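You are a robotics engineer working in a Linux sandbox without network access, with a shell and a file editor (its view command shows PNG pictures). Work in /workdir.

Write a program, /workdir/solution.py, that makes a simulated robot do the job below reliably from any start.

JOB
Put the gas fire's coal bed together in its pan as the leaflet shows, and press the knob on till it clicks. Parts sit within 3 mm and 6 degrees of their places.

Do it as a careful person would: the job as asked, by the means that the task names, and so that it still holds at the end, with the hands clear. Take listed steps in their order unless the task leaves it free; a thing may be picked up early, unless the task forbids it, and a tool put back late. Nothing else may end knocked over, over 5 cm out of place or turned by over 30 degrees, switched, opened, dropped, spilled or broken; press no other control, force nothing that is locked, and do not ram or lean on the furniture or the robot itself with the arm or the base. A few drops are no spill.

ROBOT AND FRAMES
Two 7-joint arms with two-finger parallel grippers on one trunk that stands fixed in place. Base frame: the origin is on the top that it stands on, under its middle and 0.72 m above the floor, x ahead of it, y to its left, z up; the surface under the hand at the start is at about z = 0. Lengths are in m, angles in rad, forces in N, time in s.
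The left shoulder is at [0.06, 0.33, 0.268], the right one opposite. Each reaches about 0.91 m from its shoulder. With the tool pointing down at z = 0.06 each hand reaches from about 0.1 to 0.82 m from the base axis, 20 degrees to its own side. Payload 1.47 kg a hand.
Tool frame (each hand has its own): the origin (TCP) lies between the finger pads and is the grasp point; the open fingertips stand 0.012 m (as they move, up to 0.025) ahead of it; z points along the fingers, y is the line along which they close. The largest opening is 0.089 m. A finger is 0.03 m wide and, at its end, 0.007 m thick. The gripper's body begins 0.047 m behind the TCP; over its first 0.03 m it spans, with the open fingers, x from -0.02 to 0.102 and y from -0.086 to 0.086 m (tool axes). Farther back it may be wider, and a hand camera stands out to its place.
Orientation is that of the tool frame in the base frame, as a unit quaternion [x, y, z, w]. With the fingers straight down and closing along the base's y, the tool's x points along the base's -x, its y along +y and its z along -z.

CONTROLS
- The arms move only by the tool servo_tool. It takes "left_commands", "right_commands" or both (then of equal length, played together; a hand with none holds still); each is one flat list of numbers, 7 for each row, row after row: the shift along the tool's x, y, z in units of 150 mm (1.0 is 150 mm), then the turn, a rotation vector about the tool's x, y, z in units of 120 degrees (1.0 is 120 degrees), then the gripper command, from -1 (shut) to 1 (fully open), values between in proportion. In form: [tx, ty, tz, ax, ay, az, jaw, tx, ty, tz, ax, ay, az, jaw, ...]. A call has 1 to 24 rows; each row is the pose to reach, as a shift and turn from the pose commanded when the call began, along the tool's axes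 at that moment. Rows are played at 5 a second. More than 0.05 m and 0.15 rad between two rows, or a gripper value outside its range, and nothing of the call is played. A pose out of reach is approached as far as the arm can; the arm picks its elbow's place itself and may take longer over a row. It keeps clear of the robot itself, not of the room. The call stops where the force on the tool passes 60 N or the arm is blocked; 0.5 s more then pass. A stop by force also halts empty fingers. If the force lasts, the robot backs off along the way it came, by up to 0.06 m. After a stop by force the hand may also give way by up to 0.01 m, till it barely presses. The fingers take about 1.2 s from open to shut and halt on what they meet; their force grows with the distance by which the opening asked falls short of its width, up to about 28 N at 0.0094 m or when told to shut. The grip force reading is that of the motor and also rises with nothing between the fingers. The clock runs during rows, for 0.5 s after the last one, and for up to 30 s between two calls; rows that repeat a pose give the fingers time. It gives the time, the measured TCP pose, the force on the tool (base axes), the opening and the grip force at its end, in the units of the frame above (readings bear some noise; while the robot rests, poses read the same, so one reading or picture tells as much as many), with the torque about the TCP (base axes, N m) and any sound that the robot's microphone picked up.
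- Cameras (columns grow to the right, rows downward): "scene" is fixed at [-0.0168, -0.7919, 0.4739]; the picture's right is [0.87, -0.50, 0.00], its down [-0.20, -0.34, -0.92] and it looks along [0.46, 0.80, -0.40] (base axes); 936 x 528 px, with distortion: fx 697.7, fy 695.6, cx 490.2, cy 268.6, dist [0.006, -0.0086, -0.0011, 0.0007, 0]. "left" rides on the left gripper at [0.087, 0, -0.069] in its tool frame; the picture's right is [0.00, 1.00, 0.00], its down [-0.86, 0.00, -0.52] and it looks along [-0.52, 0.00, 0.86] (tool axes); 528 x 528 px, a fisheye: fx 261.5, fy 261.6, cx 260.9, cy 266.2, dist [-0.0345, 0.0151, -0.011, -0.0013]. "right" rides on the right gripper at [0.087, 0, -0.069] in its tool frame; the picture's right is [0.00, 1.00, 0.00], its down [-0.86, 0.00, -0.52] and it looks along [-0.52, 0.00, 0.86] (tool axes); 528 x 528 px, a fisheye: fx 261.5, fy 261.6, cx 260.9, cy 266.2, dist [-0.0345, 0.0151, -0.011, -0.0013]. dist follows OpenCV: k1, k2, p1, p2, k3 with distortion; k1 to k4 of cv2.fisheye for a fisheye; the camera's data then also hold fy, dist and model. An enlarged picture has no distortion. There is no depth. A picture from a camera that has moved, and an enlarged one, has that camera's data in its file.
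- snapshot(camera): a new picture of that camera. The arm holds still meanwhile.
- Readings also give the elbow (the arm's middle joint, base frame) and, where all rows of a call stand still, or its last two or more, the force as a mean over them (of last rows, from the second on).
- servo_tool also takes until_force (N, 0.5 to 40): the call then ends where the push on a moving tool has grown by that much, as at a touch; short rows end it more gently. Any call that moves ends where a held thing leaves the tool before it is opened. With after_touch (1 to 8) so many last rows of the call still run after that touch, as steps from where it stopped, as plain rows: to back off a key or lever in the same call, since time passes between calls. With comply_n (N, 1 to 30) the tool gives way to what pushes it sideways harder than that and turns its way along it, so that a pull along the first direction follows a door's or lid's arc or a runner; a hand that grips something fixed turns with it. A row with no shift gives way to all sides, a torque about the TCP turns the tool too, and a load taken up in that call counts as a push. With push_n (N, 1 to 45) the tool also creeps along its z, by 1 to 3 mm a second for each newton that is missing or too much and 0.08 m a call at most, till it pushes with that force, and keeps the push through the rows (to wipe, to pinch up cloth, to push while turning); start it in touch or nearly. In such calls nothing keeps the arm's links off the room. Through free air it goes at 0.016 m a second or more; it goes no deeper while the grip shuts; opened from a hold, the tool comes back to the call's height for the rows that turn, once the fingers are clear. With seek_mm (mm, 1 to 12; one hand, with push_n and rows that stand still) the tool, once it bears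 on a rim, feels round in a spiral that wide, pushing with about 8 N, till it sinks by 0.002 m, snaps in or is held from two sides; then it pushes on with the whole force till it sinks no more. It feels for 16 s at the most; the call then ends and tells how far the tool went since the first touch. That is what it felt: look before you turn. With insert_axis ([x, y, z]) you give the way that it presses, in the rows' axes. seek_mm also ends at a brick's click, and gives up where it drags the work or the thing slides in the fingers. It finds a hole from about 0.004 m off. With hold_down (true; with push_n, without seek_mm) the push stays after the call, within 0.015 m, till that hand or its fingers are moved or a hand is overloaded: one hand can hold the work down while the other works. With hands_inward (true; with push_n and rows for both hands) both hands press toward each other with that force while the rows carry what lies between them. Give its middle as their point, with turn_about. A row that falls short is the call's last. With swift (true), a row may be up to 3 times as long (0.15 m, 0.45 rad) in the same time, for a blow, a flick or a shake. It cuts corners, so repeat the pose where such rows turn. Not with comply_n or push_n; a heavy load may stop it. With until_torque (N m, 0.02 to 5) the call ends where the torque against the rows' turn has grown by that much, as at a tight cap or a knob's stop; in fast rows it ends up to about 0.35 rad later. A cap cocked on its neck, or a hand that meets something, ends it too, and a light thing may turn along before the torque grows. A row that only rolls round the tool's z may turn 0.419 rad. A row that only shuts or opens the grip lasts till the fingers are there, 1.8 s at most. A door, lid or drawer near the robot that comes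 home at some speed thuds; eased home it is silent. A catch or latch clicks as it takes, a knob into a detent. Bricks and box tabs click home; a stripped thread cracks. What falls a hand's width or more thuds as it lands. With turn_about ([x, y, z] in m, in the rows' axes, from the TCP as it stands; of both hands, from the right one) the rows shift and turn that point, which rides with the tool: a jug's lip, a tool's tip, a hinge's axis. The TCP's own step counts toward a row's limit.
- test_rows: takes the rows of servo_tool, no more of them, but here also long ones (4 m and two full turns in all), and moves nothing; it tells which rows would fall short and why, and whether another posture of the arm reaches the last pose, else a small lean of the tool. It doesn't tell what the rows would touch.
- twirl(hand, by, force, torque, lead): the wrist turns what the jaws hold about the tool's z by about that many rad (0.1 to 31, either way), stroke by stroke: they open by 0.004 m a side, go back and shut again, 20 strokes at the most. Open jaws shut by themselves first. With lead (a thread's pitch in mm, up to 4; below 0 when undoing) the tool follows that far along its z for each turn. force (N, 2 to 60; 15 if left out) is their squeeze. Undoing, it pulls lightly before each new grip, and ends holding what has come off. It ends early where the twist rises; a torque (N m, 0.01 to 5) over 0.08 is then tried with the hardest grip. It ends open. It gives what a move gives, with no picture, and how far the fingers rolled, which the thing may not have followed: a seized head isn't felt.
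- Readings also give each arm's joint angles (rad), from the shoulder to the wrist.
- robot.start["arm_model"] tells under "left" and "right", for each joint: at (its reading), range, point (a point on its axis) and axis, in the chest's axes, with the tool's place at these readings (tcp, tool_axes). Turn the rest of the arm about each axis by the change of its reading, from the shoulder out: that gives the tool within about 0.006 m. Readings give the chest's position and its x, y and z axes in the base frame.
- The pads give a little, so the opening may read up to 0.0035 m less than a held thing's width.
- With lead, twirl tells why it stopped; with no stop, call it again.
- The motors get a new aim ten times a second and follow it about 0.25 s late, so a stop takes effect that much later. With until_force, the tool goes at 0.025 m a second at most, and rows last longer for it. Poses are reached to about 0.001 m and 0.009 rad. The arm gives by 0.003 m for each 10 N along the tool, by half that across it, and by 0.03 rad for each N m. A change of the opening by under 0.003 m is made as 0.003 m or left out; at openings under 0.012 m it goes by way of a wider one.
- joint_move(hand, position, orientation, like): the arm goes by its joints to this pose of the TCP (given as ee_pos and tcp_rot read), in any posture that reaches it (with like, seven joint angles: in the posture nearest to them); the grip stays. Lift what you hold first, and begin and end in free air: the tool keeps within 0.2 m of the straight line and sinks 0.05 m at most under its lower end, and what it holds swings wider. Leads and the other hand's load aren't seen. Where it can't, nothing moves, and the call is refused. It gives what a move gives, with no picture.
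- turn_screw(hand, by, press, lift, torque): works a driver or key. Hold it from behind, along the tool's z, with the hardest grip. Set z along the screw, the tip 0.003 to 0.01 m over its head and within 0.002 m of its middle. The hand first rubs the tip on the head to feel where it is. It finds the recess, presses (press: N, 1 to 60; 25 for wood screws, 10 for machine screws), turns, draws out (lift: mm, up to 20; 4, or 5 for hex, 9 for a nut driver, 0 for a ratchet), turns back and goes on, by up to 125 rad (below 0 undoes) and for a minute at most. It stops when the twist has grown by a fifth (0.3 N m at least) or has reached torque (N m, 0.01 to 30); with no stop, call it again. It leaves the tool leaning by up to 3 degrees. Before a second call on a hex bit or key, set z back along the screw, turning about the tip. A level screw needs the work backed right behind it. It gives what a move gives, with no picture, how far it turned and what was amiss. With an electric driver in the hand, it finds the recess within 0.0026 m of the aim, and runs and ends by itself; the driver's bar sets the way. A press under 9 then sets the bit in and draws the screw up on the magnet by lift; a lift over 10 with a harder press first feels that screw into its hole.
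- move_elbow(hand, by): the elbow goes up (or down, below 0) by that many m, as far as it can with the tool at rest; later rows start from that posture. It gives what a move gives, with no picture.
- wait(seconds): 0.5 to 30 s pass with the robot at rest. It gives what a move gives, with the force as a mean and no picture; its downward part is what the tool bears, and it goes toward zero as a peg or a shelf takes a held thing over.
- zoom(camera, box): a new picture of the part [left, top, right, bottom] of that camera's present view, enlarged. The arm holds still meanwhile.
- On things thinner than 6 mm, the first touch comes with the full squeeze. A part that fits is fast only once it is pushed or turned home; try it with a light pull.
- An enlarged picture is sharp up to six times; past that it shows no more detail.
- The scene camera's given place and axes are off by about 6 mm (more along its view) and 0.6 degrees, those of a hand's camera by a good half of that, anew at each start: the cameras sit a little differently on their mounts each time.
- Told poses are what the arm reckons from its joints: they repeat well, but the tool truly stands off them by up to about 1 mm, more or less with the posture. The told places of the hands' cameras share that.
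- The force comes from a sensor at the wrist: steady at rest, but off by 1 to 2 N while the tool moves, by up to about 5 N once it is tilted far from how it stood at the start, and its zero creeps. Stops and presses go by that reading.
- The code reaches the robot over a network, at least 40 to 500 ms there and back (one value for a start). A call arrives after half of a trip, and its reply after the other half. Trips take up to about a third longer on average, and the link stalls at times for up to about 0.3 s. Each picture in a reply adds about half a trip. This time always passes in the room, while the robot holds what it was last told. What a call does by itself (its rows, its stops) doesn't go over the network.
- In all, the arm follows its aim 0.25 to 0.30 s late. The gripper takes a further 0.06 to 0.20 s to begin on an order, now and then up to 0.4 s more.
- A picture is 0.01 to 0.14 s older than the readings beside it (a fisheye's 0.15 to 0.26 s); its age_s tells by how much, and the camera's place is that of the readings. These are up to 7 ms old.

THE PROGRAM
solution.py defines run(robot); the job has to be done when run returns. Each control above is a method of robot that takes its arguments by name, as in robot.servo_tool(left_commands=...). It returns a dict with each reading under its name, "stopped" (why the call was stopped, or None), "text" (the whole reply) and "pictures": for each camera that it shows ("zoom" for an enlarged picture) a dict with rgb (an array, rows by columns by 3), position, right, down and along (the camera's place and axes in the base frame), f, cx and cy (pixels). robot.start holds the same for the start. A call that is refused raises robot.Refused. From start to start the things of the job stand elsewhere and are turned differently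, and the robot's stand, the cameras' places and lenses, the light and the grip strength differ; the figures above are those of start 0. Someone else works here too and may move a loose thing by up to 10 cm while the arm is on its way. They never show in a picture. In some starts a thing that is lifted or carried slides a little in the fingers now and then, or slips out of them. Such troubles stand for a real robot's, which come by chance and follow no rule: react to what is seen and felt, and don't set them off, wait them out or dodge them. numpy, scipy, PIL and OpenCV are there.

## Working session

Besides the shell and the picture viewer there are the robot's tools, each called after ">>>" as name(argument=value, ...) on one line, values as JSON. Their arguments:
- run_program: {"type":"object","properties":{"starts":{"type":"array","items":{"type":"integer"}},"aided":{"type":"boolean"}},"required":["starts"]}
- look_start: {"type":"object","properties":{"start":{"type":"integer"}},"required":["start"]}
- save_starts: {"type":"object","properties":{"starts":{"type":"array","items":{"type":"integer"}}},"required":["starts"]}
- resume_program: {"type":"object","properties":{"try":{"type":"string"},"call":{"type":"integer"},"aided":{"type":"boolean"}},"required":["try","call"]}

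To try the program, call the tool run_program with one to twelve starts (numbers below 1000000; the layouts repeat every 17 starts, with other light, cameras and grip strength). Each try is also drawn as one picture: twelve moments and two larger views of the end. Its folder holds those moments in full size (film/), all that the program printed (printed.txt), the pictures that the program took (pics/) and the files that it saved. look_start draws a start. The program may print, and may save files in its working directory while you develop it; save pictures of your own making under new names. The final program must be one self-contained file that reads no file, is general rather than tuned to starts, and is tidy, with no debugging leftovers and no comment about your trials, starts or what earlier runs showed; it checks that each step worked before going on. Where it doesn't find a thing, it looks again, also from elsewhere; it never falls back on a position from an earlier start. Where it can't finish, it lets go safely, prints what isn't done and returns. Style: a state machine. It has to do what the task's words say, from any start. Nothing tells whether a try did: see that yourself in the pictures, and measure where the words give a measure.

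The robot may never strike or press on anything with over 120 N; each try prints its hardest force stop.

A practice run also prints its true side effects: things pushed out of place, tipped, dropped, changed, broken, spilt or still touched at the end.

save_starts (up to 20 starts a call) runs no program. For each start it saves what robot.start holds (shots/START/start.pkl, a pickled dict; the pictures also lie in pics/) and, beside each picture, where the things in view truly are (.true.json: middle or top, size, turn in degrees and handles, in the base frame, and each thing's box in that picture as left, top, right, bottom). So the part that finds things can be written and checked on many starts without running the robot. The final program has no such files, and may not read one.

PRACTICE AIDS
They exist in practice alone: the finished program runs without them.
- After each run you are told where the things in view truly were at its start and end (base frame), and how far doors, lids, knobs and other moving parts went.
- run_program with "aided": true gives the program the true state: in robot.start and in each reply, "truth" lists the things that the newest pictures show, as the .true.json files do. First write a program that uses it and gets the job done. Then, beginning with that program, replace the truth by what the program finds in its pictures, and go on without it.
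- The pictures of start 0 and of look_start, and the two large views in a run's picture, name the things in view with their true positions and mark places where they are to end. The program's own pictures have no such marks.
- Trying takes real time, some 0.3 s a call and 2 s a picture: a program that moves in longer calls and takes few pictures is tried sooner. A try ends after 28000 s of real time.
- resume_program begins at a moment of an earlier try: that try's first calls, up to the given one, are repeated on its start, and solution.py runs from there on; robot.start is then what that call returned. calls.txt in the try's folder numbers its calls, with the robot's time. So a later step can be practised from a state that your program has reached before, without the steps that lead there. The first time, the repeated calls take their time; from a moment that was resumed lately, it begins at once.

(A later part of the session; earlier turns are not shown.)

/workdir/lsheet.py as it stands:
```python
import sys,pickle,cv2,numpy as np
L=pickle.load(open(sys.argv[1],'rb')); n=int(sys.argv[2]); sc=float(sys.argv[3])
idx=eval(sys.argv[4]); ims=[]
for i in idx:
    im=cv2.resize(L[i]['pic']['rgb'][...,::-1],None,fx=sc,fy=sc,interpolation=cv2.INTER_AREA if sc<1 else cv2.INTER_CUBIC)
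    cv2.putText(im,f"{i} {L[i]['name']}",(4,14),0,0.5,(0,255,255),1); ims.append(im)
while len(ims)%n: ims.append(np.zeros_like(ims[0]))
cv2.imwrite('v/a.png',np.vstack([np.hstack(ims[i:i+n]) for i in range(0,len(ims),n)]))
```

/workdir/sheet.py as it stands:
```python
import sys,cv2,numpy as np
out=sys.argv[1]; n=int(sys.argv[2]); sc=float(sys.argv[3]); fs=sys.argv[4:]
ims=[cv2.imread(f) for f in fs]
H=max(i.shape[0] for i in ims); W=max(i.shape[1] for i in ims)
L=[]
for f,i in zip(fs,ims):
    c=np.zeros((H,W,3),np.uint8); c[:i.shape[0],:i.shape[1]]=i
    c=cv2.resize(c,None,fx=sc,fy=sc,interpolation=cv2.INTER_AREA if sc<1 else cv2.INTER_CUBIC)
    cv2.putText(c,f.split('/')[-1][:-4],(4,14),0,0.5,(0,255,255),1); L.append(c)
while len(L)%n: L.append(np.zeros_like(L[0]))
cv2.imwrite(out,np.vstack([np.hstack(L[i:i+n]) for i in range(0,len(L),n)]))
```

View /workdir/v/a.png

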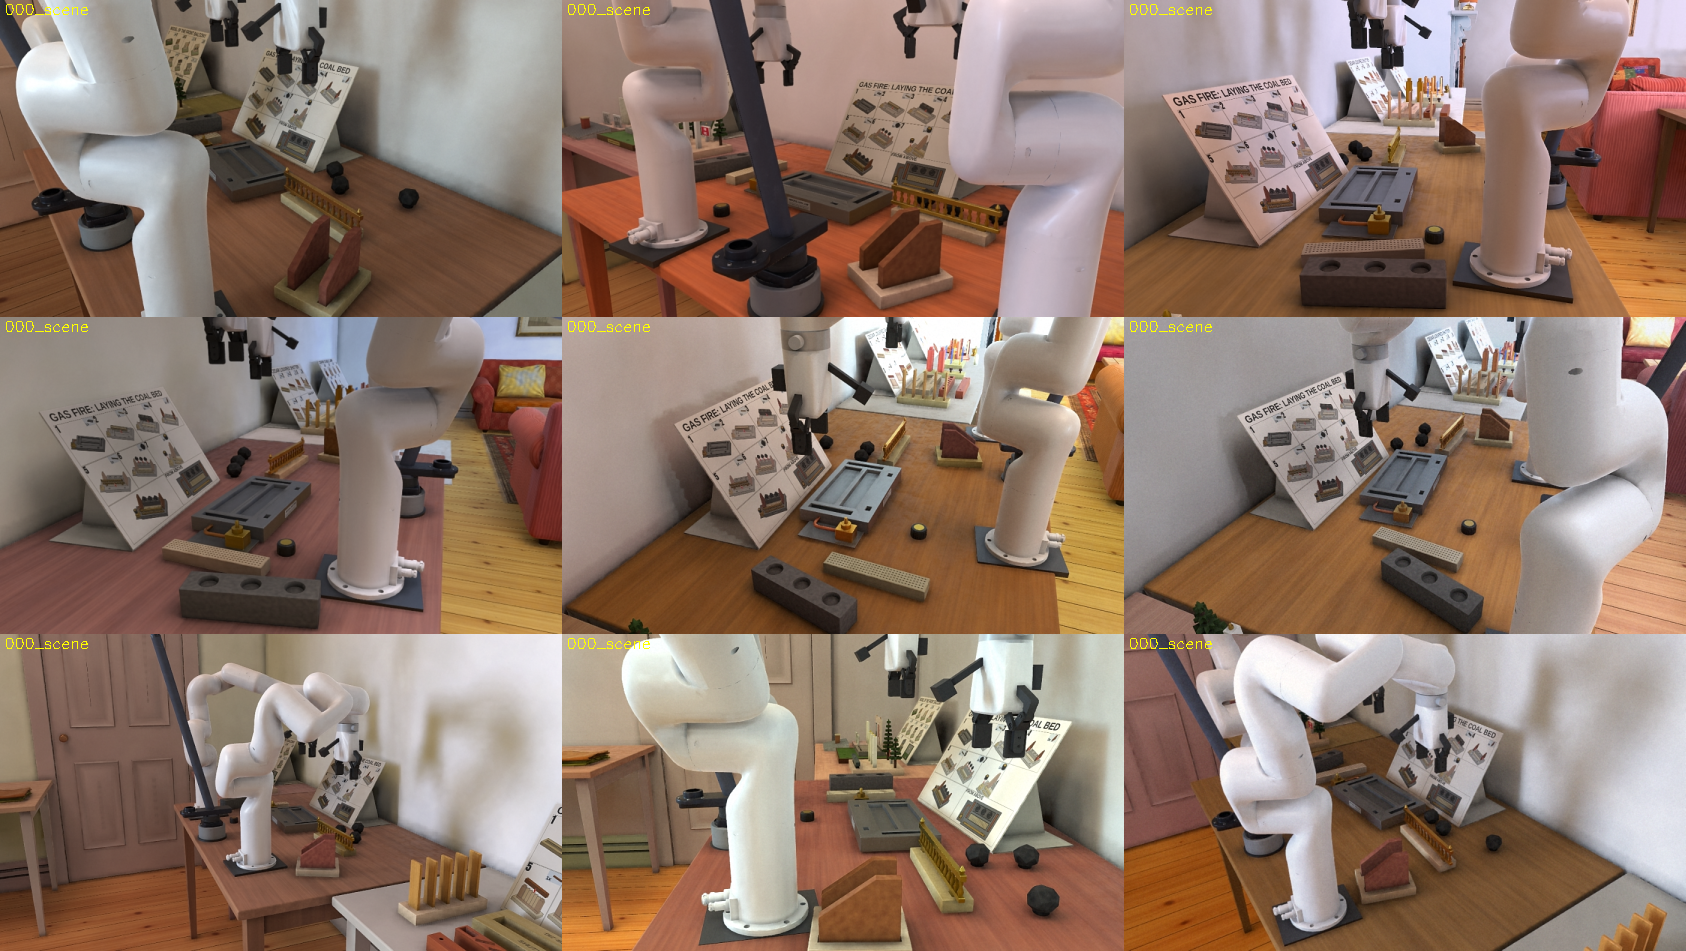

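```bash
cd /workdir && python -c "
import pickle
L=pickle.load(open('runs/008_start7/log.pkl','rb'))
for i,l in enumerate(L): print(i,l['name'],l['hand'],l['st'][l['hand']+'_ee_pos'],l['st'][l['hand']+'_grip_width'])
"; python lsheet.py runs/008_start7/log.pkl 5 0.72 "list(range(0,20))"; sed -n '/^def run/,$p' runs/008_start7/solution.py; cat fing.py
```

```text
0 fing right [0.3263, -0.4239, 0.2889] 0.0888
1 fing z right [0.3263, -0.4239, 0.2889] 0.0888
2 fing z right [0.3263, -0.4239, 0.2889] 0.0888
3 fing right [0.3263, -0.4239, 0.2889] 0.0449
4 fing z right [0.3263, -0.4239, 0.2889] 0.0449
5 fing z right [0.3263, -0.4239, 0.2889] 0.0449
6 fing left [0.2997, 0.1506, 0.2998] 0.0888
7 fing z left [0.2997, 0.1506, 0.2998] 0.0888
8 fing z left [0.2997, 0.1506, 0.2998] 0.0888
9 fing left [0.2997, 0.1496, 0.3007] 0.0449
10 fing z left [0.2997, 0.1496, 0.3007] 0.0449
11 fing z left [0.2997, 0.1496, 0.3007] 0.0449
12 burner plaque up left [0.3428, 0.2786, 0.2205] 0.038
13 burner plaque hover left [0.335, 0.0145, 0.085] 0.038
14 burner plaque hover z left [0.335, 0.0145, 0.085] 0.038
15 coal support up left [0.3708, 0.3988, 0.2203] 0.0502
16 coal support hover left [0.3939, 0.0084, 0.0982] 0.0502
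17 coal support hover z left [0.3939, 0.0084, 0.0982] 0.0502
18 side cheek up right [0.2045, -0.3997, 0.2208] 0.0139
19 side cheek hover right [0.399, 0.1298, 0.1343] 0.0139
20 side cheek hover z right [0.399, 0.1298, 0.1343] 0.0139
21 side cheek up right [0.1935, -0.4592, 0.2205] 0.0139
22 side cheek hover right [0.3734, -0.1127, 0.135] 0.0139
23 side cheek hover z right [0.3734, -0.1127, 0.135] 0.0139
24 brass fret up right [0.3564, -0.2787, 0.2196] 0.0096
25 brass fret hover right [0.2862, 0.0198, 0.1107] 0.0096
26 brass fret hover z right [0.2862, 0.0198, 0.1107] 0.0096
27 moulded coal up right [0.4586, -0.2263, 0.2199] 0.0455
28 moulded coal hover right [0.4014, 0.072, 0.1242] 0.0452
29 moulded coal hover z right [0.4014, 0.072, 0.1242] 0.0452
30 moulded coal up right [0.5428, -0.2558, 0.2202] 0.0465
31 moulded coal hover right [0.3943, 0.0082, 0.1246] 0.0465
32 moulded coal hover z right [0.3943, 0.0082, 0.1246] 0.0465
33 moulded coal up right [0.469, -0.4117, 0.2197] 0.0465
34 moulded coal hover right [0.3868, -0.056, 0.1241] 0.0465
35 moulded coal hover z right [0.3868, -0.056, 0.1241] 0.0465
36 valve knob up left [0.1685, 0.1193, 0.2198] 0.0337
37 valve knob hover left [0.3266, 0.1941, 0.0984] 0.0337
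38 valve knob hover z left [0.3266, 0.1941, 0.0984] 0.0337
39 end left [0.3264, 0.1944, 0.2018] 0.0465
def run(robot):
    a=A(robot)
    pan=a.thing("burner pan")[0]; py=-96.17; Rp=Rot.from_euler("z",py,degrees=True); pc=np.array([0.3523,0.0127,0])
    P=lambda x,y,z: pc+Rp.apply([x/1000,y/1000,z/1000])
    for h,y in (("right",-0.45),("left",0.15)):
        a.move(h,[0.3,y,0.3],down(90 if h=="right" else -90))
        for jaw in (1,0):
            a.move(h,[0.3,y,0.3],down(90 if h=="right" else -90),jaw); a.upd(robot.wait(seconds=0.6))
            a.shot(h,"fing"); a.shot(h,"fing z",[60,280,260,470]); a.shot(h,"fing z",[270,280,470,470])
    for i in range(6): a.move("left",[0.3,0.15,0.3],down(-90))
    pp(a,"left","burner plaque",(0.3436,0.2785),180-5.96,0.014,0.038,P(0,-17.5,34),py)
    pp(a,"left","coal support",(0.3708,0.3985),180-4.25,0.029,0.05,P(0,42.5,34),py)
    a.move("left",[0.3,0.45,0.3],down(180))
    Rr=Rot.from_euler("z",-101.16,degrees=True)
    for s in (-1,1):
        pp(a,"right","side cheek",(np.array([0.1817,-0.4259,0])+Rr.apply([s*0.03,0.018,0]))[:2],-101.16+270,0.008+0.064,0.014,P(s*122,16+18,34-8),py+270)
    pp(a,"right","brass fret",(0.357,-0.2784),-96.1,0.008+0.04,0.01,P(0,-66.5,34-8),py)
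    for c,x in zip(((0.459,-0.227),(0.543,-0.255),(0.4695,-0.4118)),(-64,0,64)):
        pp(a,"right","moulded coal",c,-90 if x else 180,0.013,0.046,P(x,42.5,76),py)
    a.move("right",[0.3,-0.45,0.3],down(180))
    pp(a,"left","valve knob",(0.169,0.119),180,0.004,0.034,P(-178,-45,58),py+180,35)
    a.shot("left","end")
    a.save()
exec(open('dev.py').read())
x,n=pickle.load(open('coal_24.pkl','rb')); V=x[:3*n].reshape(n,3); V=V[np.argsort(V[:,2])]
print(V.round(1).tolist(), x[3*n], x[3*n+1:3*n+10]); print(np.hypot(V[:,0],V[:,1]).round(1))
L=pickle.load(open('runs/007_start7/log.pkl','rb'))
m=pickle.load(open('mountR.pkl','rb')); M=pose(m[:3],m[3:])
ims=[]
for i in (56,58):
    l=L[i]; v=View(l['pic']); v.rgb=(255*(v.rgb/255.)**0.5).astype(np.uint8); T=tool_of(l['st'],'right'); rel=inv(v.told@M)@T; w=l['st']['right_grip_width']*500
    print(w*2, inv(T)@v.told)
    for s in (1,-1): ims.append(rectify(v,rel,(-30,30),(-50,35),0.15,lambda X,Y:np.stack([X,0*X+s*w,Y],-1)))
a=np.hstack(ims); ims=[]
for i in (56,60):
    l=L[i]; v=View(l['pic']); v.rgb=(255*(v.rgb/255.)**0.5).astype(np.uint8); T=tool_of(l['st'],'right'); rel=inv(v.told@M)@T
    ims.append(rectify(v,rel,(-100,100),(-80,35),0.25,lambda X,Y:np.stack([0*X+15,X,Y],-1)))
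sheet([a,np.hstack(ims)],1)
print([L[i]['st']['right_grip_width'] for i in range(56,61)])
```

View /workdir/v/a.png

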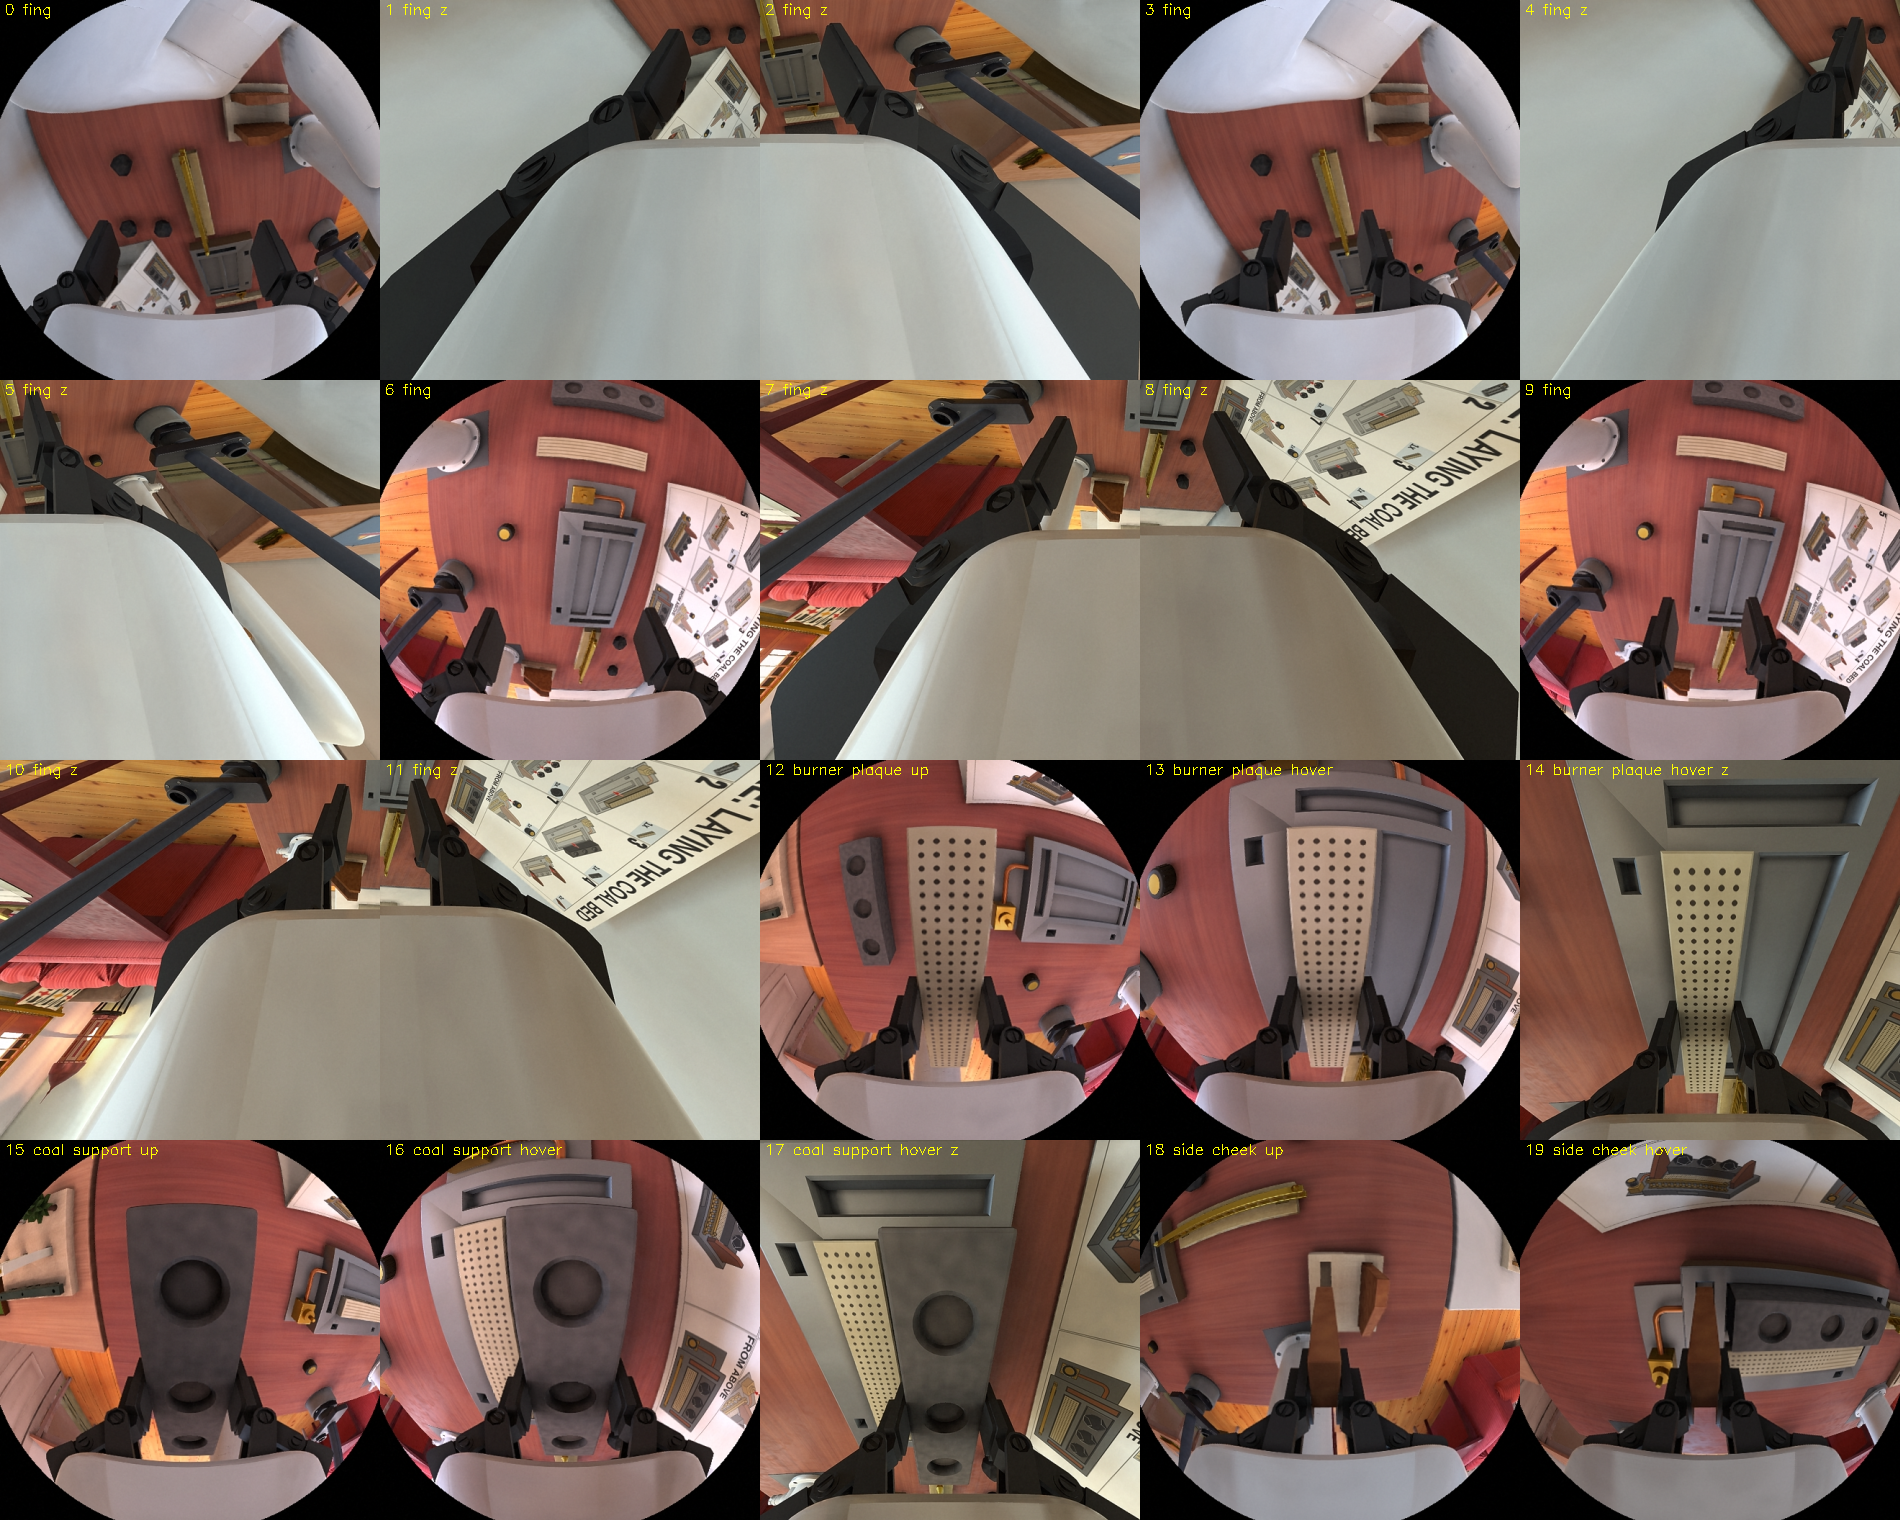

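```bash
cd /workdir && python lsheet.py runs/008_start7/log.pkl 5 0.72 "list(range(20,40))"; sed -n '/^def pp/,/^def run/p' runs/008_start7/solution.py; python - <<'E'
import pickle,numpy as np
st=pickle.load(open('shots/5/start.pkl','rb'))
print(st.keys()); print(st['text'])
import pprint; pprint.pprint(st['arm_model'])
E
```

```text
def pp(a,h,name,src,yaw,zs,w,dst,dyaw,force=8):
    r=a.r
    g=np.array([src[0],src[1],zs+tip(w)])
    a.move(h,[*a.pose(h)[0][:2],0.25],a.pose(h)[1])
    a.jm(h,[g[0],g[1],0.25],down(yaw))
    a.move(h,g+[0,0,0.06],down(yaw),jawof(w+0.022))
    a.move(h,g,down(yaw))
    a.move(h,g,down(yaw),-1); 
    a.move(h,[g[0],g[1],0.22],down(yaw),-1); x=a.upd(r.wait(seconds=0.6)); print("HELD",name,x[h+"_wrist_force"],x[h+"_ft_torque"],x[h+"_grip_width"])
    a.shot(h,name+" up")
    a.move(h,[dst[0],dst[1],0.22],down(dyaw))
    d=np.array([dst[0],dst[1],dst[2]+g[2]+0.012])
    a.move(h,d,down(dyaw)); a.move(h,d,down(dyaw)); a.upd(r.wait(seconds=0.5))
    a.shot(h,name+" hover"); print("T",[t for t in a.log[-1]["truth"] if t["name"]==name])
    a.shot(h,name+" hover z",[100,60,430,440])
    x=a.move(h,d-[0,0,0.045],down(dyaw),step=0.003,until_force=force); print("SEAT",name,"drop",round(d[2]-0.012-a.pose(h)[0][2],4),x["text"].split("\n")[0],[k for k in x if k not in a.r.start and k!="pictures"], x["stopped"])
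    if name=="valve knob":
        print(x["text"])
    p,R=a.pose(h)
    a.move(h,p,R,jawof(w+0.012)); a.move(h,[p[0],p[1],0.2],R)
def run(robot):
dict_keys(['stopped', 'text', 'time', 'left_ee_pos', 'left_tcp_rot', 'left_wrist_force', 'left_ft_torque', 'left_grip_width', 'left_finger_force', 'left_joint angles', 'left_elbow', 'right_ee_pos', 'right_tcp_rot', 'right_wrist_force', 'right_ft_torque', 'right_grip_width', 'right_finger_force', 'right_joint angles', 'right_elbow', 'chest position', 'chest axes', 'pictures', 'arm_model'])
time: 0.0
left_ee_pos: [0.4615, -0.0381, 0.217]
left_tcp_rot: [0.001, 1.0, 0.0, 0.0]
left_wrist_force: [0.0, 0.0, 0.0]
left_ft_torque: [0.0, 0.0, 0.0]
left_grip_width: 0.0887
left_finger_force: 0.1
left_joint angles: [0.634, 0.258, 0.12, 1.751, -0.033, 1.134, -2.377]
left_elbow: [0.157, 0.2509, 0.5381]
right_ee_pos: [0.1862, -0.7097, 0.2936]
right_tcp_rot: [0.0, 1.0, 0.001, 0.0]
right_wrist_force: [0.0, 0.0, 0.0]
right_ft_torque: [0.0, 0.0, 0.0]
right_grip_width: 0.0887
right_finger_force: 0.0
right_joint angles: [-1.208, -0.265, -0.037, 2.126, -0.009, 1.281, 1.901]
right_elbow: [0.049, -0.3061, 0.565]
chest position: [-0.0001, -0.0001, 0.2681]
chest axes: [[1.0, -0.0004, 0.0], [0.0004, 1.0, 0.0], [0.0, 0.0, 1.0]]
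{'left': {'at': [0.6339, 0.25866, 0.1206, 1.74987, -0.03368, 1.13429, -2.37766],
          'axis': [[0.0, 0.0, -1.0],
                   [0.5924, 0.8057, 0.0],
                   [-0.2061, 0.1515, -0.9667],
                   [0.6818, 0.7309, -0.0308],
                   [-0.6539, 0.6278, 0.4221],
                   [0.6924, 0.7215, -0.0003],
                   [-0.0002, 0.0007, 1.0]],
          'point': [[0.06, 0.33, 0.0],
                    [0.06, 0.33, 0.0],
                    [0.1204, 0.2856, 0.2833],
                    [0.1572, 0.2507, 0.27],
                    [0.4066, 0.0149, 0.1956],
                    [0.4066, 0.0149, 0.1956],
                    [0.4615, -0.0378, 0.0986]],
          'range': [[-3.05433, 3.05433],
                    [-2.02458, 2.05949],
                    [-3.05433, 3.05433],
                    [-0.05236, 3.15905],
                    [-3.05433, 3.05433],
                    [-1.65806, 3.10669],
                    [-3.05433, 3.05433]],
          'slides': [False, False, False, False, False, False, False],
          'tcp': [0.4615, -0.0379, -0.0512],
          'tool_axes': [[-1.0, 0.0009, -0.0002],
                        [0.0009, 1.0, -0.0007],
                        [0.0002, -0.0007, -1.0]]},
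 'right': {'at': [-1.20724,
                  -0.26442,
                  -0.037,
                  2.12599,
                  -0.00908,
                  1.2816,
                  1.90049],
           'axis': [[0.0, 0.0, 1.0],
                    [0.9346, 0.3556, 0.0],
                    [-0.093, 0.2443, 0.9652],
                    [0.9467, 0.3219, 0.0097],
                    [0.311, -0.9061, -0.2868],
                    [0.9459, 0.3244, 0.0009],
                    [0.0003, 0.002, -1.0]],
           'point': [[0.06, -0.33, 0.0],
                     [0.06, -0.33, 0.0],
                     [0.0328, -0.2584, 0.2828],
                     [0.049, -0.3064, 0.2966],
                     [0.162, -0.638, 0.2726],
                     [0.162, -0.638, 0.2726],
                     [0.1866, -0.7097, 0.1754]],
           'range': [[-3.05433, 3.05433],
                     [-2.02458, 2.05949],
                     [-3.05433, 3.05433],
                     [-0.05236, 3.15905],
                     [-3.05433, 3.05433],
                     [-1.65806, 3.10669],
                     [-3.05433, 3.05433]],
           'slides': [False, False, False, False, False, False, False],
           'tcp': [0.1867, -0.7094, 0.0256],
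           'tool_axes': [[-1.0, -0.0008, -0.0003],
                         [-0.0008, 1.0, 0.002],
                         [0.0003, 0.002, -1.0]]}}
```

View /workdir/v/a.png

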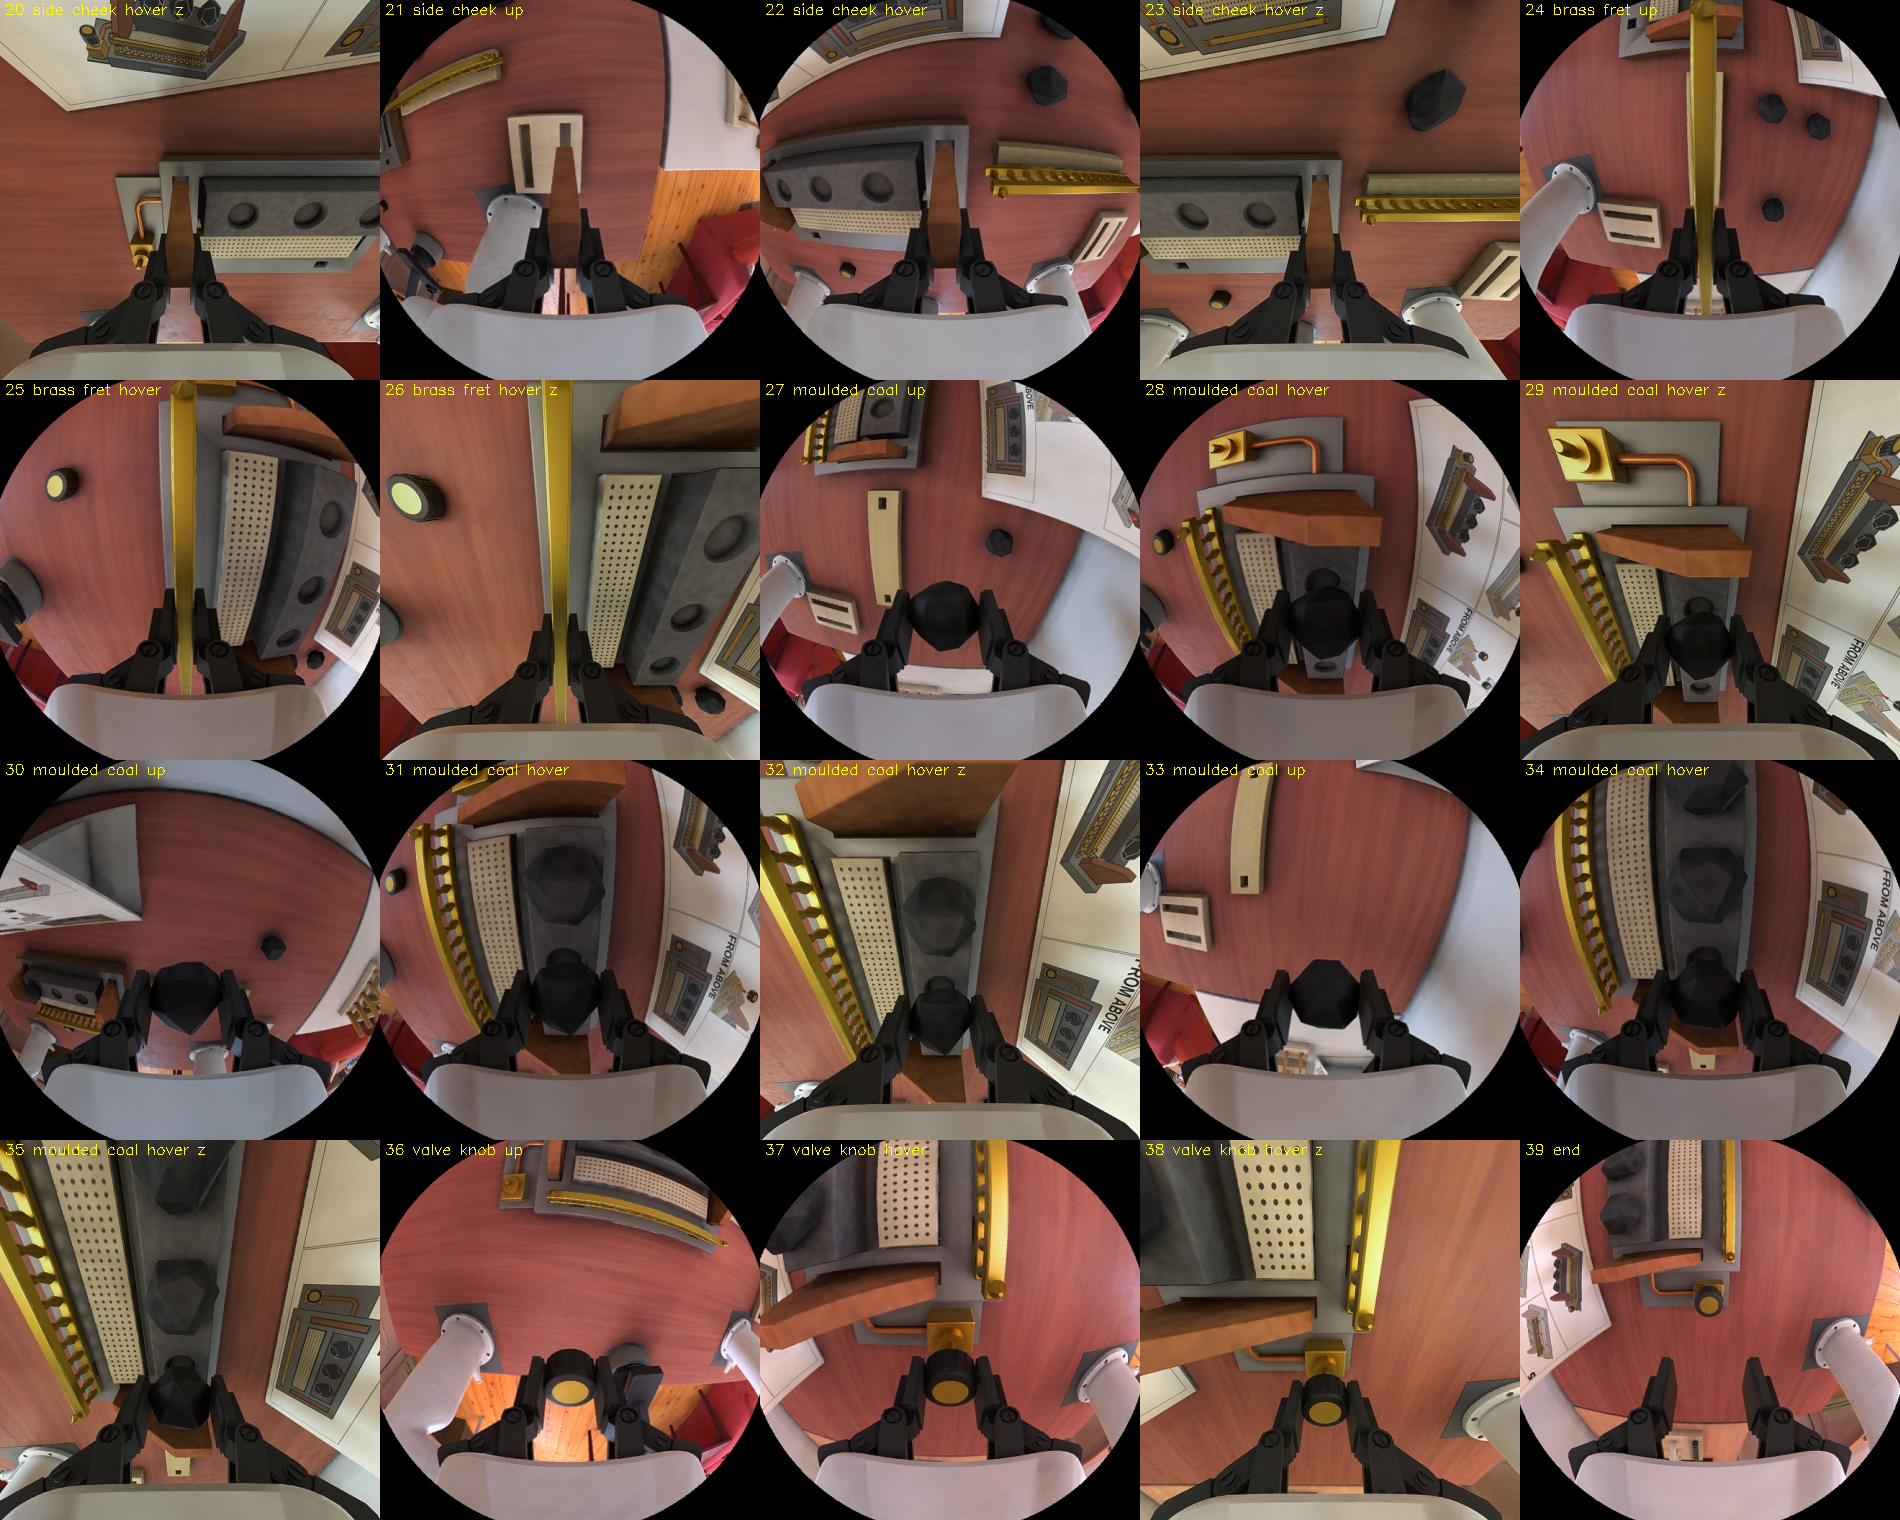

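```bash
cd /workdir && cat > reach.py <<'E'
import json,numpy as np,pickle
G={'burner plaque':[(0,-17.5)],'coal support':[(0,42.5)],'side cheek':[(-122,34),(122,34)],'brass fret':[(0,-66.5)],'moulded coal':[(-64,42.5),(64,42.5)],'valve knob':[(-178,-45)]}
ALL={}
for s in range(17):
    T={}
    for c in ['scene','left','right']:
        for t in json.load(open(f'shots/{s}/pics/000_{c}.true.json'))['things']: T[(t['name'],tuple(t['centre']))]=t
    ALL[s]=list(T.values())
    pan=[t for t in T.values() if t['name']=='burner pan'][0]; a=np.radians(pan['yaw']); R=np.array([[np.cos(a),-np.sin(a)],[np.sin(a),np.cos(a)]]); pc=np.array(pan['centre'][:2])+R@[0.03,0]
    d=lambda p:'%2.0f/%2.0f'%(100*np.hypot(p[0]-.06,p[1]-.33),100*np.hypot(p[0]-.06,p[1]+.33))
    print(s,' | '.join(n.split()[1][:4]+' '+' '.join(d(t['centre']) for t in T.values() if t['name']==n)+'>'+' '.join(d(pc+R@np.array(g)/1000) for g in gs) for n,gs in G.items()))
pickle.dump(ALL,open('layouts.pkl','wb'))
E
python reach.py
```

```text
0 plaq 23/75>33/55 | supp 33/89>38/58 | chee 68/22 74/25>33/68 45/48 | fret 59/39>29/53 | coal 59/60 61/52 77/57>36/63 42/53 | knob 12/61>25/70
1 plaq 43/91>33/63 | supp 44/98>39/65 | chee 43/27 47/21>38/76 43/54 | fret 53/41>29/61 | coal 55/53 58/47 66/44>38/71 41/60 | knob 14/69>31/78
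2 plaq 24/73>38/51 | supp 22/80>43/56 | chee 73/20 79/24>35/64 51/48 | fret 67/38>35/48 | coal 66/54 69/47 78/51>39/60 47/52 | knob 16/60>25/64
3 plaq 27/72>35/49 | supp 20/80>40/52 | chee 70/15 75/15>34/62 47/41 | fret 63/30>31/47 | coal 63/46 70/46 79/46>37/58 44/47 | knob 17/62>26/65
4 plaq 32/86>39/63 | supp 46/98>44/66 | chee 42/28 47/23>43/77 48/56 | fret 54/38>34/61 | coal 53/51 57/47 69/58>44/72 46/61 | knob 20/68>36/79
5 plaq 33/51>61/39 | supp 22/58>64/44 | chee 87/25 93/30>55/49 74/40 | fret 87/34>58/34 | coal 85/48 86/42 96/47>59/47 69/42 | knob 37/37>45/47
6 plaq 28/70>40/49 | supp 20/76>45/52 | chee 77/20 81/20>39/62 51/42 | fret 68/32>36/46 | coal 70/50 64/42 73/41>41/57 48/47 | knob 18/50>29/64
7 plaq 29/67>42/44 | supp 32/79>46/48 | chee 74/14 79/17>39/57 54/38 | fret 68/30>38/42 | coal 69/41 76/49 85/42>43/53 51/43 | knob 24/46>30/59
8 plaq 27/71>39/50 | supp 24/78>43/55 | chee 64/18 69/17>35/62 52/47 | fret 64/35>36/47 | coal 60/47 65/44 81/49>39/59 48/51 | knob 16/50>25/62
9 plaq 22/86>24/66 | supp 29/95>29/70 | chee 41/27 47/21>24/78 35/62 | fret 46/43>20/62 | coal 42/57 50/53 63/55>26/75 32/66 | knob 10/75>17/78
10 plaq 40/91>32/66 | supp 43/100>38/69 | chee 43/33 49/29>37/79 42/58 | fret 54/40>28/64 | coal 56/61 66/59 68/46>38/74 40/64 | knob 13/73>31/81
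11 plaq 26/79>35/57 | supp 28/88>40/61 | chee >35/70 47/51 | fret 56/34>31/54 | coal 59/49 60/40 73/45>38/66 44/56 | knob 19/60>27/71
12 plaq 25/85>26/64 | supp 32/93>32/65 | chee 49/18 55/13>32/77 35/54 | fret 53/37>22/63 | coal 51/55 53/47 62/47>32/71 34/59 | knob  9/74>27/80
13 plaq 28/88>28/65 | supp 45/104>34/68 | chee 39/29 45/26>32/78 39/58 | fret 52/44>24/62 | coal 55/62 61/59 65/52>33/73 36/63 | knob 10/68>25/79
14 plaq 25/67>46/50 | supp 23/78>51/55 | chee 71/20 76/20>43/62 59/47 | fret 68/33>43/47 | coal 70/48 72/41 83/51>47/59 55/51 | knob 24/52>34/62
15 plaq 23/73>37/49 | supp 33/85>42/52 | chee 76/26 82/28>35/62 49/43 | fret 62/32>33/46 | coal 61/47 71/54 76/41>38/57 46/47 | knob 18/58>26/63
16 plaq 30/89>31/66 | supp 41/102>37/69 | chee 39/34 43/28>37/79 39/57 | fret 51/41>26/65 | coal 51/59 56/55 62/50>37/74 38/63 | knob 16/66>31/83
```

```bash
cd /workdir && grep -n "side cheek\|jm\|0.2045\|0.1935" runs/008_start7/printed.txt | head -20; python - <<'E'
import pickle
A=pickle.load(open('/workdir/layouts.pkl','rb'))
for s in (9,12,13):
    print(s)
    for t in A[s]: print('  ',t['name'],t['centre'],t['yaw'])
E
python sheet.py v/a.png 3 0.9 shots/{9,12,13}/pics/000_left.png shots/{9,12,13}/pics/000_right.png
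```

```text
14:jm time: 29.0 | left_ee_pos: [0.344, 0.278, 0.2498] | left_tcp_rot: [0.999, -0.052, -0.001, 0.001] | left_wrist_force: [0.2, 0.1, 0.3] | left_ft_torque: [-0.03, 0.02, 0.01] | left_grip_width: 0.0449 | left_finger_fo [-0.403, -0.74, 0.463, 2.536, 0.318, 1.307, -0.239]
29:jm time: 52.6 | left_ee_pos: [0.3711, 0.3988, 0.2501] | left_tcp_rot: [0.999, -0.035, -0.001, 0.0] | left_wrist_force: [0.4, 0.4, 0.7] | left_ft_torque: [-0.06, 0.06, 0.0] | left_grip_width: 0.0505 | left_finger_for [0.29, -0.593, -0.422, 2.464, -0.244, 1.241, -0.056]
45:jm time: 80.3 | left_ee_pos: [0.302, 0.45, 0.2998] | left_tcp_rot: [1.0, 0.0, 0.0, 0.001] | left_wrist_force: [0.1, 0.3, 0.1] | left_ft_torque: [-0.07, 0.01, -0.01] | left_grip_width: 0.0617 | left_finger_force: 0.0 [-0.572, -1.218, 0.073, 2.786, 0.066, 1.578, -0.346]
50:HELD side cheek [0.0, 0.0, -0.8] [0.0, -0.01, 0.0] 0.0139
54:T [{'name': 'side cheek', 'centre': [0.381, 0.132, 0.095], 'size': [0.014, 0.104, 0.1], 'yaw': -96.0, 'tilt': 0, 'foot_top_z': [0.045, 0.145]}, {'name': 'side cheek', 'centre': [0.176, -0.455, 0.058], 'size': [0.014, 0.104, 0.1], 'yaw': -101.0, 'tilt': 0, 'foot_top_z': [0.008, 0.108]}]
56:SEAT side cheek drop 0.0158 time: 98.5 ["right joints allow a turn about the tool's z of", 'stopped in row 12 (right hand)'] stopped in row 12 (right hand): the force on the tool changed by as much as was asked; the commanded pose now lies on the row's line, as far along as the tool got
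60:jm time: 104.5 | left_ee_pos: [0.302, 0.45, 0.2998] | left_tcp_rot: [1.0, 0.0, -0.001, 0.001] | left_wrist_force: [0.3, 0.0, 0.1] | left_ft_torque: [-0.01, 0.05, -0.01] | left_grip_width: 0.0617 | left_finger_force: [-0.417, -1.138, -0.229, 2.749, -0.204, 1.522, -0.307]
65:HELD side cheek [-0.1, 0.1, -0.7] [-0.01, -0.02, 0.0] 0.0139
69:T [{'name': 'side cheek', 'centre': [0.381, 0.132, 0.068], 'size': [0.014, 0.104, 0.1], 'yaw': -96.0, 'tilt': 0, 'foot_top_z': [0.018, 0.118]}, {'name': 'side cheek', 'centre': [0.355, -0.111, 0.097], 'size': [0.014, 0.104, 0.1], 'yaw': -96.0, 'tilt': 0, 'foot_top_z': [0.046, 0.147]}]
71:SEAT side cheek drop 0.0167 time: 121.1 ["right joints allow a turn about the tool's z of", 'stopped in row 13 (right hand)'] stopped in row 13 (right hand): the force on the tool changed by as much as was asked; the commanded pose now lies on the row's line, as far along as the tool got
75:jm time: 127.3 | left_ee_pos: [0.3019, 0.45, 0.2998] | left_tcp_rot: [1.0, 0.0, 0.0, 0.001] | left_wrist_force: [0.5, 0.1, 0.3] | left_ft_torque: [-0.02, 0.06, -0.01] | left_grip_width: 0.0617 | left_finger_force: 0 [1.1, -0.841, -0.71, 2.485, -0.518, 1.389, -0.785]
90:jm time: 148.4 | left_ee_pos: [0.3022, 0.4497, 0.2998] | left_tcp_rot: [1.0, 0.0, 0.0, 0.001] | left_wrist_force: [0.7, 0.0, 0.4] | left_ft_torque: [-0.01, 0.09, -0.01] | left_grip_width: 0.0617 | left_finger_force: [1.405, -0.428, -1.014, 2.18, -0.38, 1.222, -1.002]
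105:jm time: 172.8 | left_ee_pos: [0.3019, 0.4501, 0.2998] | left_tcp_rot: [1.0, 0.0, -0.001, 0.0] | left_wrist_force: [0.6, 0.2, 0.5] | left_ft_torque: [-0.04, 0.08, -0.01] | left_grip_width: 0.0617 | left_finger_force [0.808, 0.065, -0.668, 1.916, 0.042, 1.176, 0.127]
120:jm time: 199.2 | left_ee_pos: [0.3019, 0.4501, 0.2998] | left_tcp_rot: [1.0, 0.0, -0.001, 0.001] | left_wrist_force: [0.7, 0.2, 0.8] | left_ft_torque: [-0.04, 0.1, -0.01] | left_grip_width: 0.0617 | left_finger_forc [0.419, -0.227, -0.571, 2.176, -0.129, 1.157, -1.66]
136:jm time: 226.7 | left_ee_pos: [0.1686, 0.1187, 0.2495] | left_tcp_rot: [1.0, 0.001, 0.001, -0.001] | left_wrist_force: [0.6, -0.3, 0.9] | left_ft_torque: [0.03, 0.09, 0.01] | left_grip_width: 0.0617 | left_finger_fo [0.688, -0.916, 0.304, 2.656, 0.241, 1.382, 0.831]
9
   burner pan [0.295, 0.32, 0.027] -66.0
   burner plaque [0.164, 0.521, 0.011] 13.0
   coal support [0.091, 0.615, 0.023] -12.0
   moulded coal [0.422, 0.108, 0.019] -66.0
   moulded coal [0.452, 0.021, 0.019] -12.0
   moulded coal [0.542, -0.074, 0.019] 100.0
   side cheek [0.144, -0.073, 0.056] -97.0
   side cheek [0.137, -0.133, 0.056] -97.0
   brass fret [0.361, -0.019, 0.042] -70.0
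   valve knob [0.111, 0.416, 0.009] -153.0
   verandah post [0.166, 0.885, 0.077] -77.0
   short pine tree [0.242, 0.887, 0.073] -77.0
   verandah post [0.15, 0.954, 0.077] -77.0
   fretwork beam [0.087, 0.939, 0.028] -77.0
   fret stand [0.361, -0.019, 0.009] -70.0
   sale sign [0.223, 0.97, 0.043] -77.0
12
   burner pan [0.335, 0.28, 0.02] -99.0
   burner plaque [0.248, 0.502, 0.004] 6.0
   coal support [0.266, 0.573, 0.016] 1.0
   moulded coal [0.473, 0.027, 0.012] -79.0
   moulded coal [0.437, -0.044, 0.012] 9.0
   moulded coal [0.482, -0.123, 0.012] 32.0
   side cheek [0.122, -0.158, 0.049] -83.0
   side cheek [0.129, -0.217, 0.049] -83.0
   brass fret [0.358, -0.111, 0.035] -81.0
   valve knob [0.103, 0.409, 0.002] 158.0
   verandah post [0.292, 0.857, 0.07] -86.0
   fret stand [0.358, -0.111, 0.002] -81.0
   gas fire leaflet [0.571, 0.293, 0.123] -86.0
   fretwork beam [0.221, 0.922, 0.021] -86.0
   verandah post [0.286, 0.927, 0.07] -86.0
   short pine tree [0.367, 0.847, 0.066] -86.0
13
   burner pan [0.347, 0.287, 0.019] -85.0
   burner plaque [0.258, 0.529, 0.003] 3.0
   coal support [0.358, 0.668, 0.015] 5.0
   moulded coal [0.545, 0.064, 0.011] -105.0
   moulded coal [0.564, -0.014, 0.011] -30.0
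   moulded coal [0.537, -0.112, 0.011] 91.0
   side cheek [0.15, -0.052, 0.048] -55.0
   side cheek [0.184, -0.101, 0.048] -55.0
   brass fret [0.412, -0.059, 0.035] -86.0
   valve knob [0.155, 0.34, 0.001] -180.0
   fret stand [0.412, -0.059, 0.001] -86.0
   verandah post [0.368, 0.888, 0.069] -88.0
   gas fire leaflet [0.576, 0.358, 0.123] -89.0
   short pine tree [0.444, 0.877, 0.066] -88.0
   verandah post [0.365, 0.958, 0.069] -88.0
   fretwork beam [0.3, 0.956, 0.02] -88.0
```

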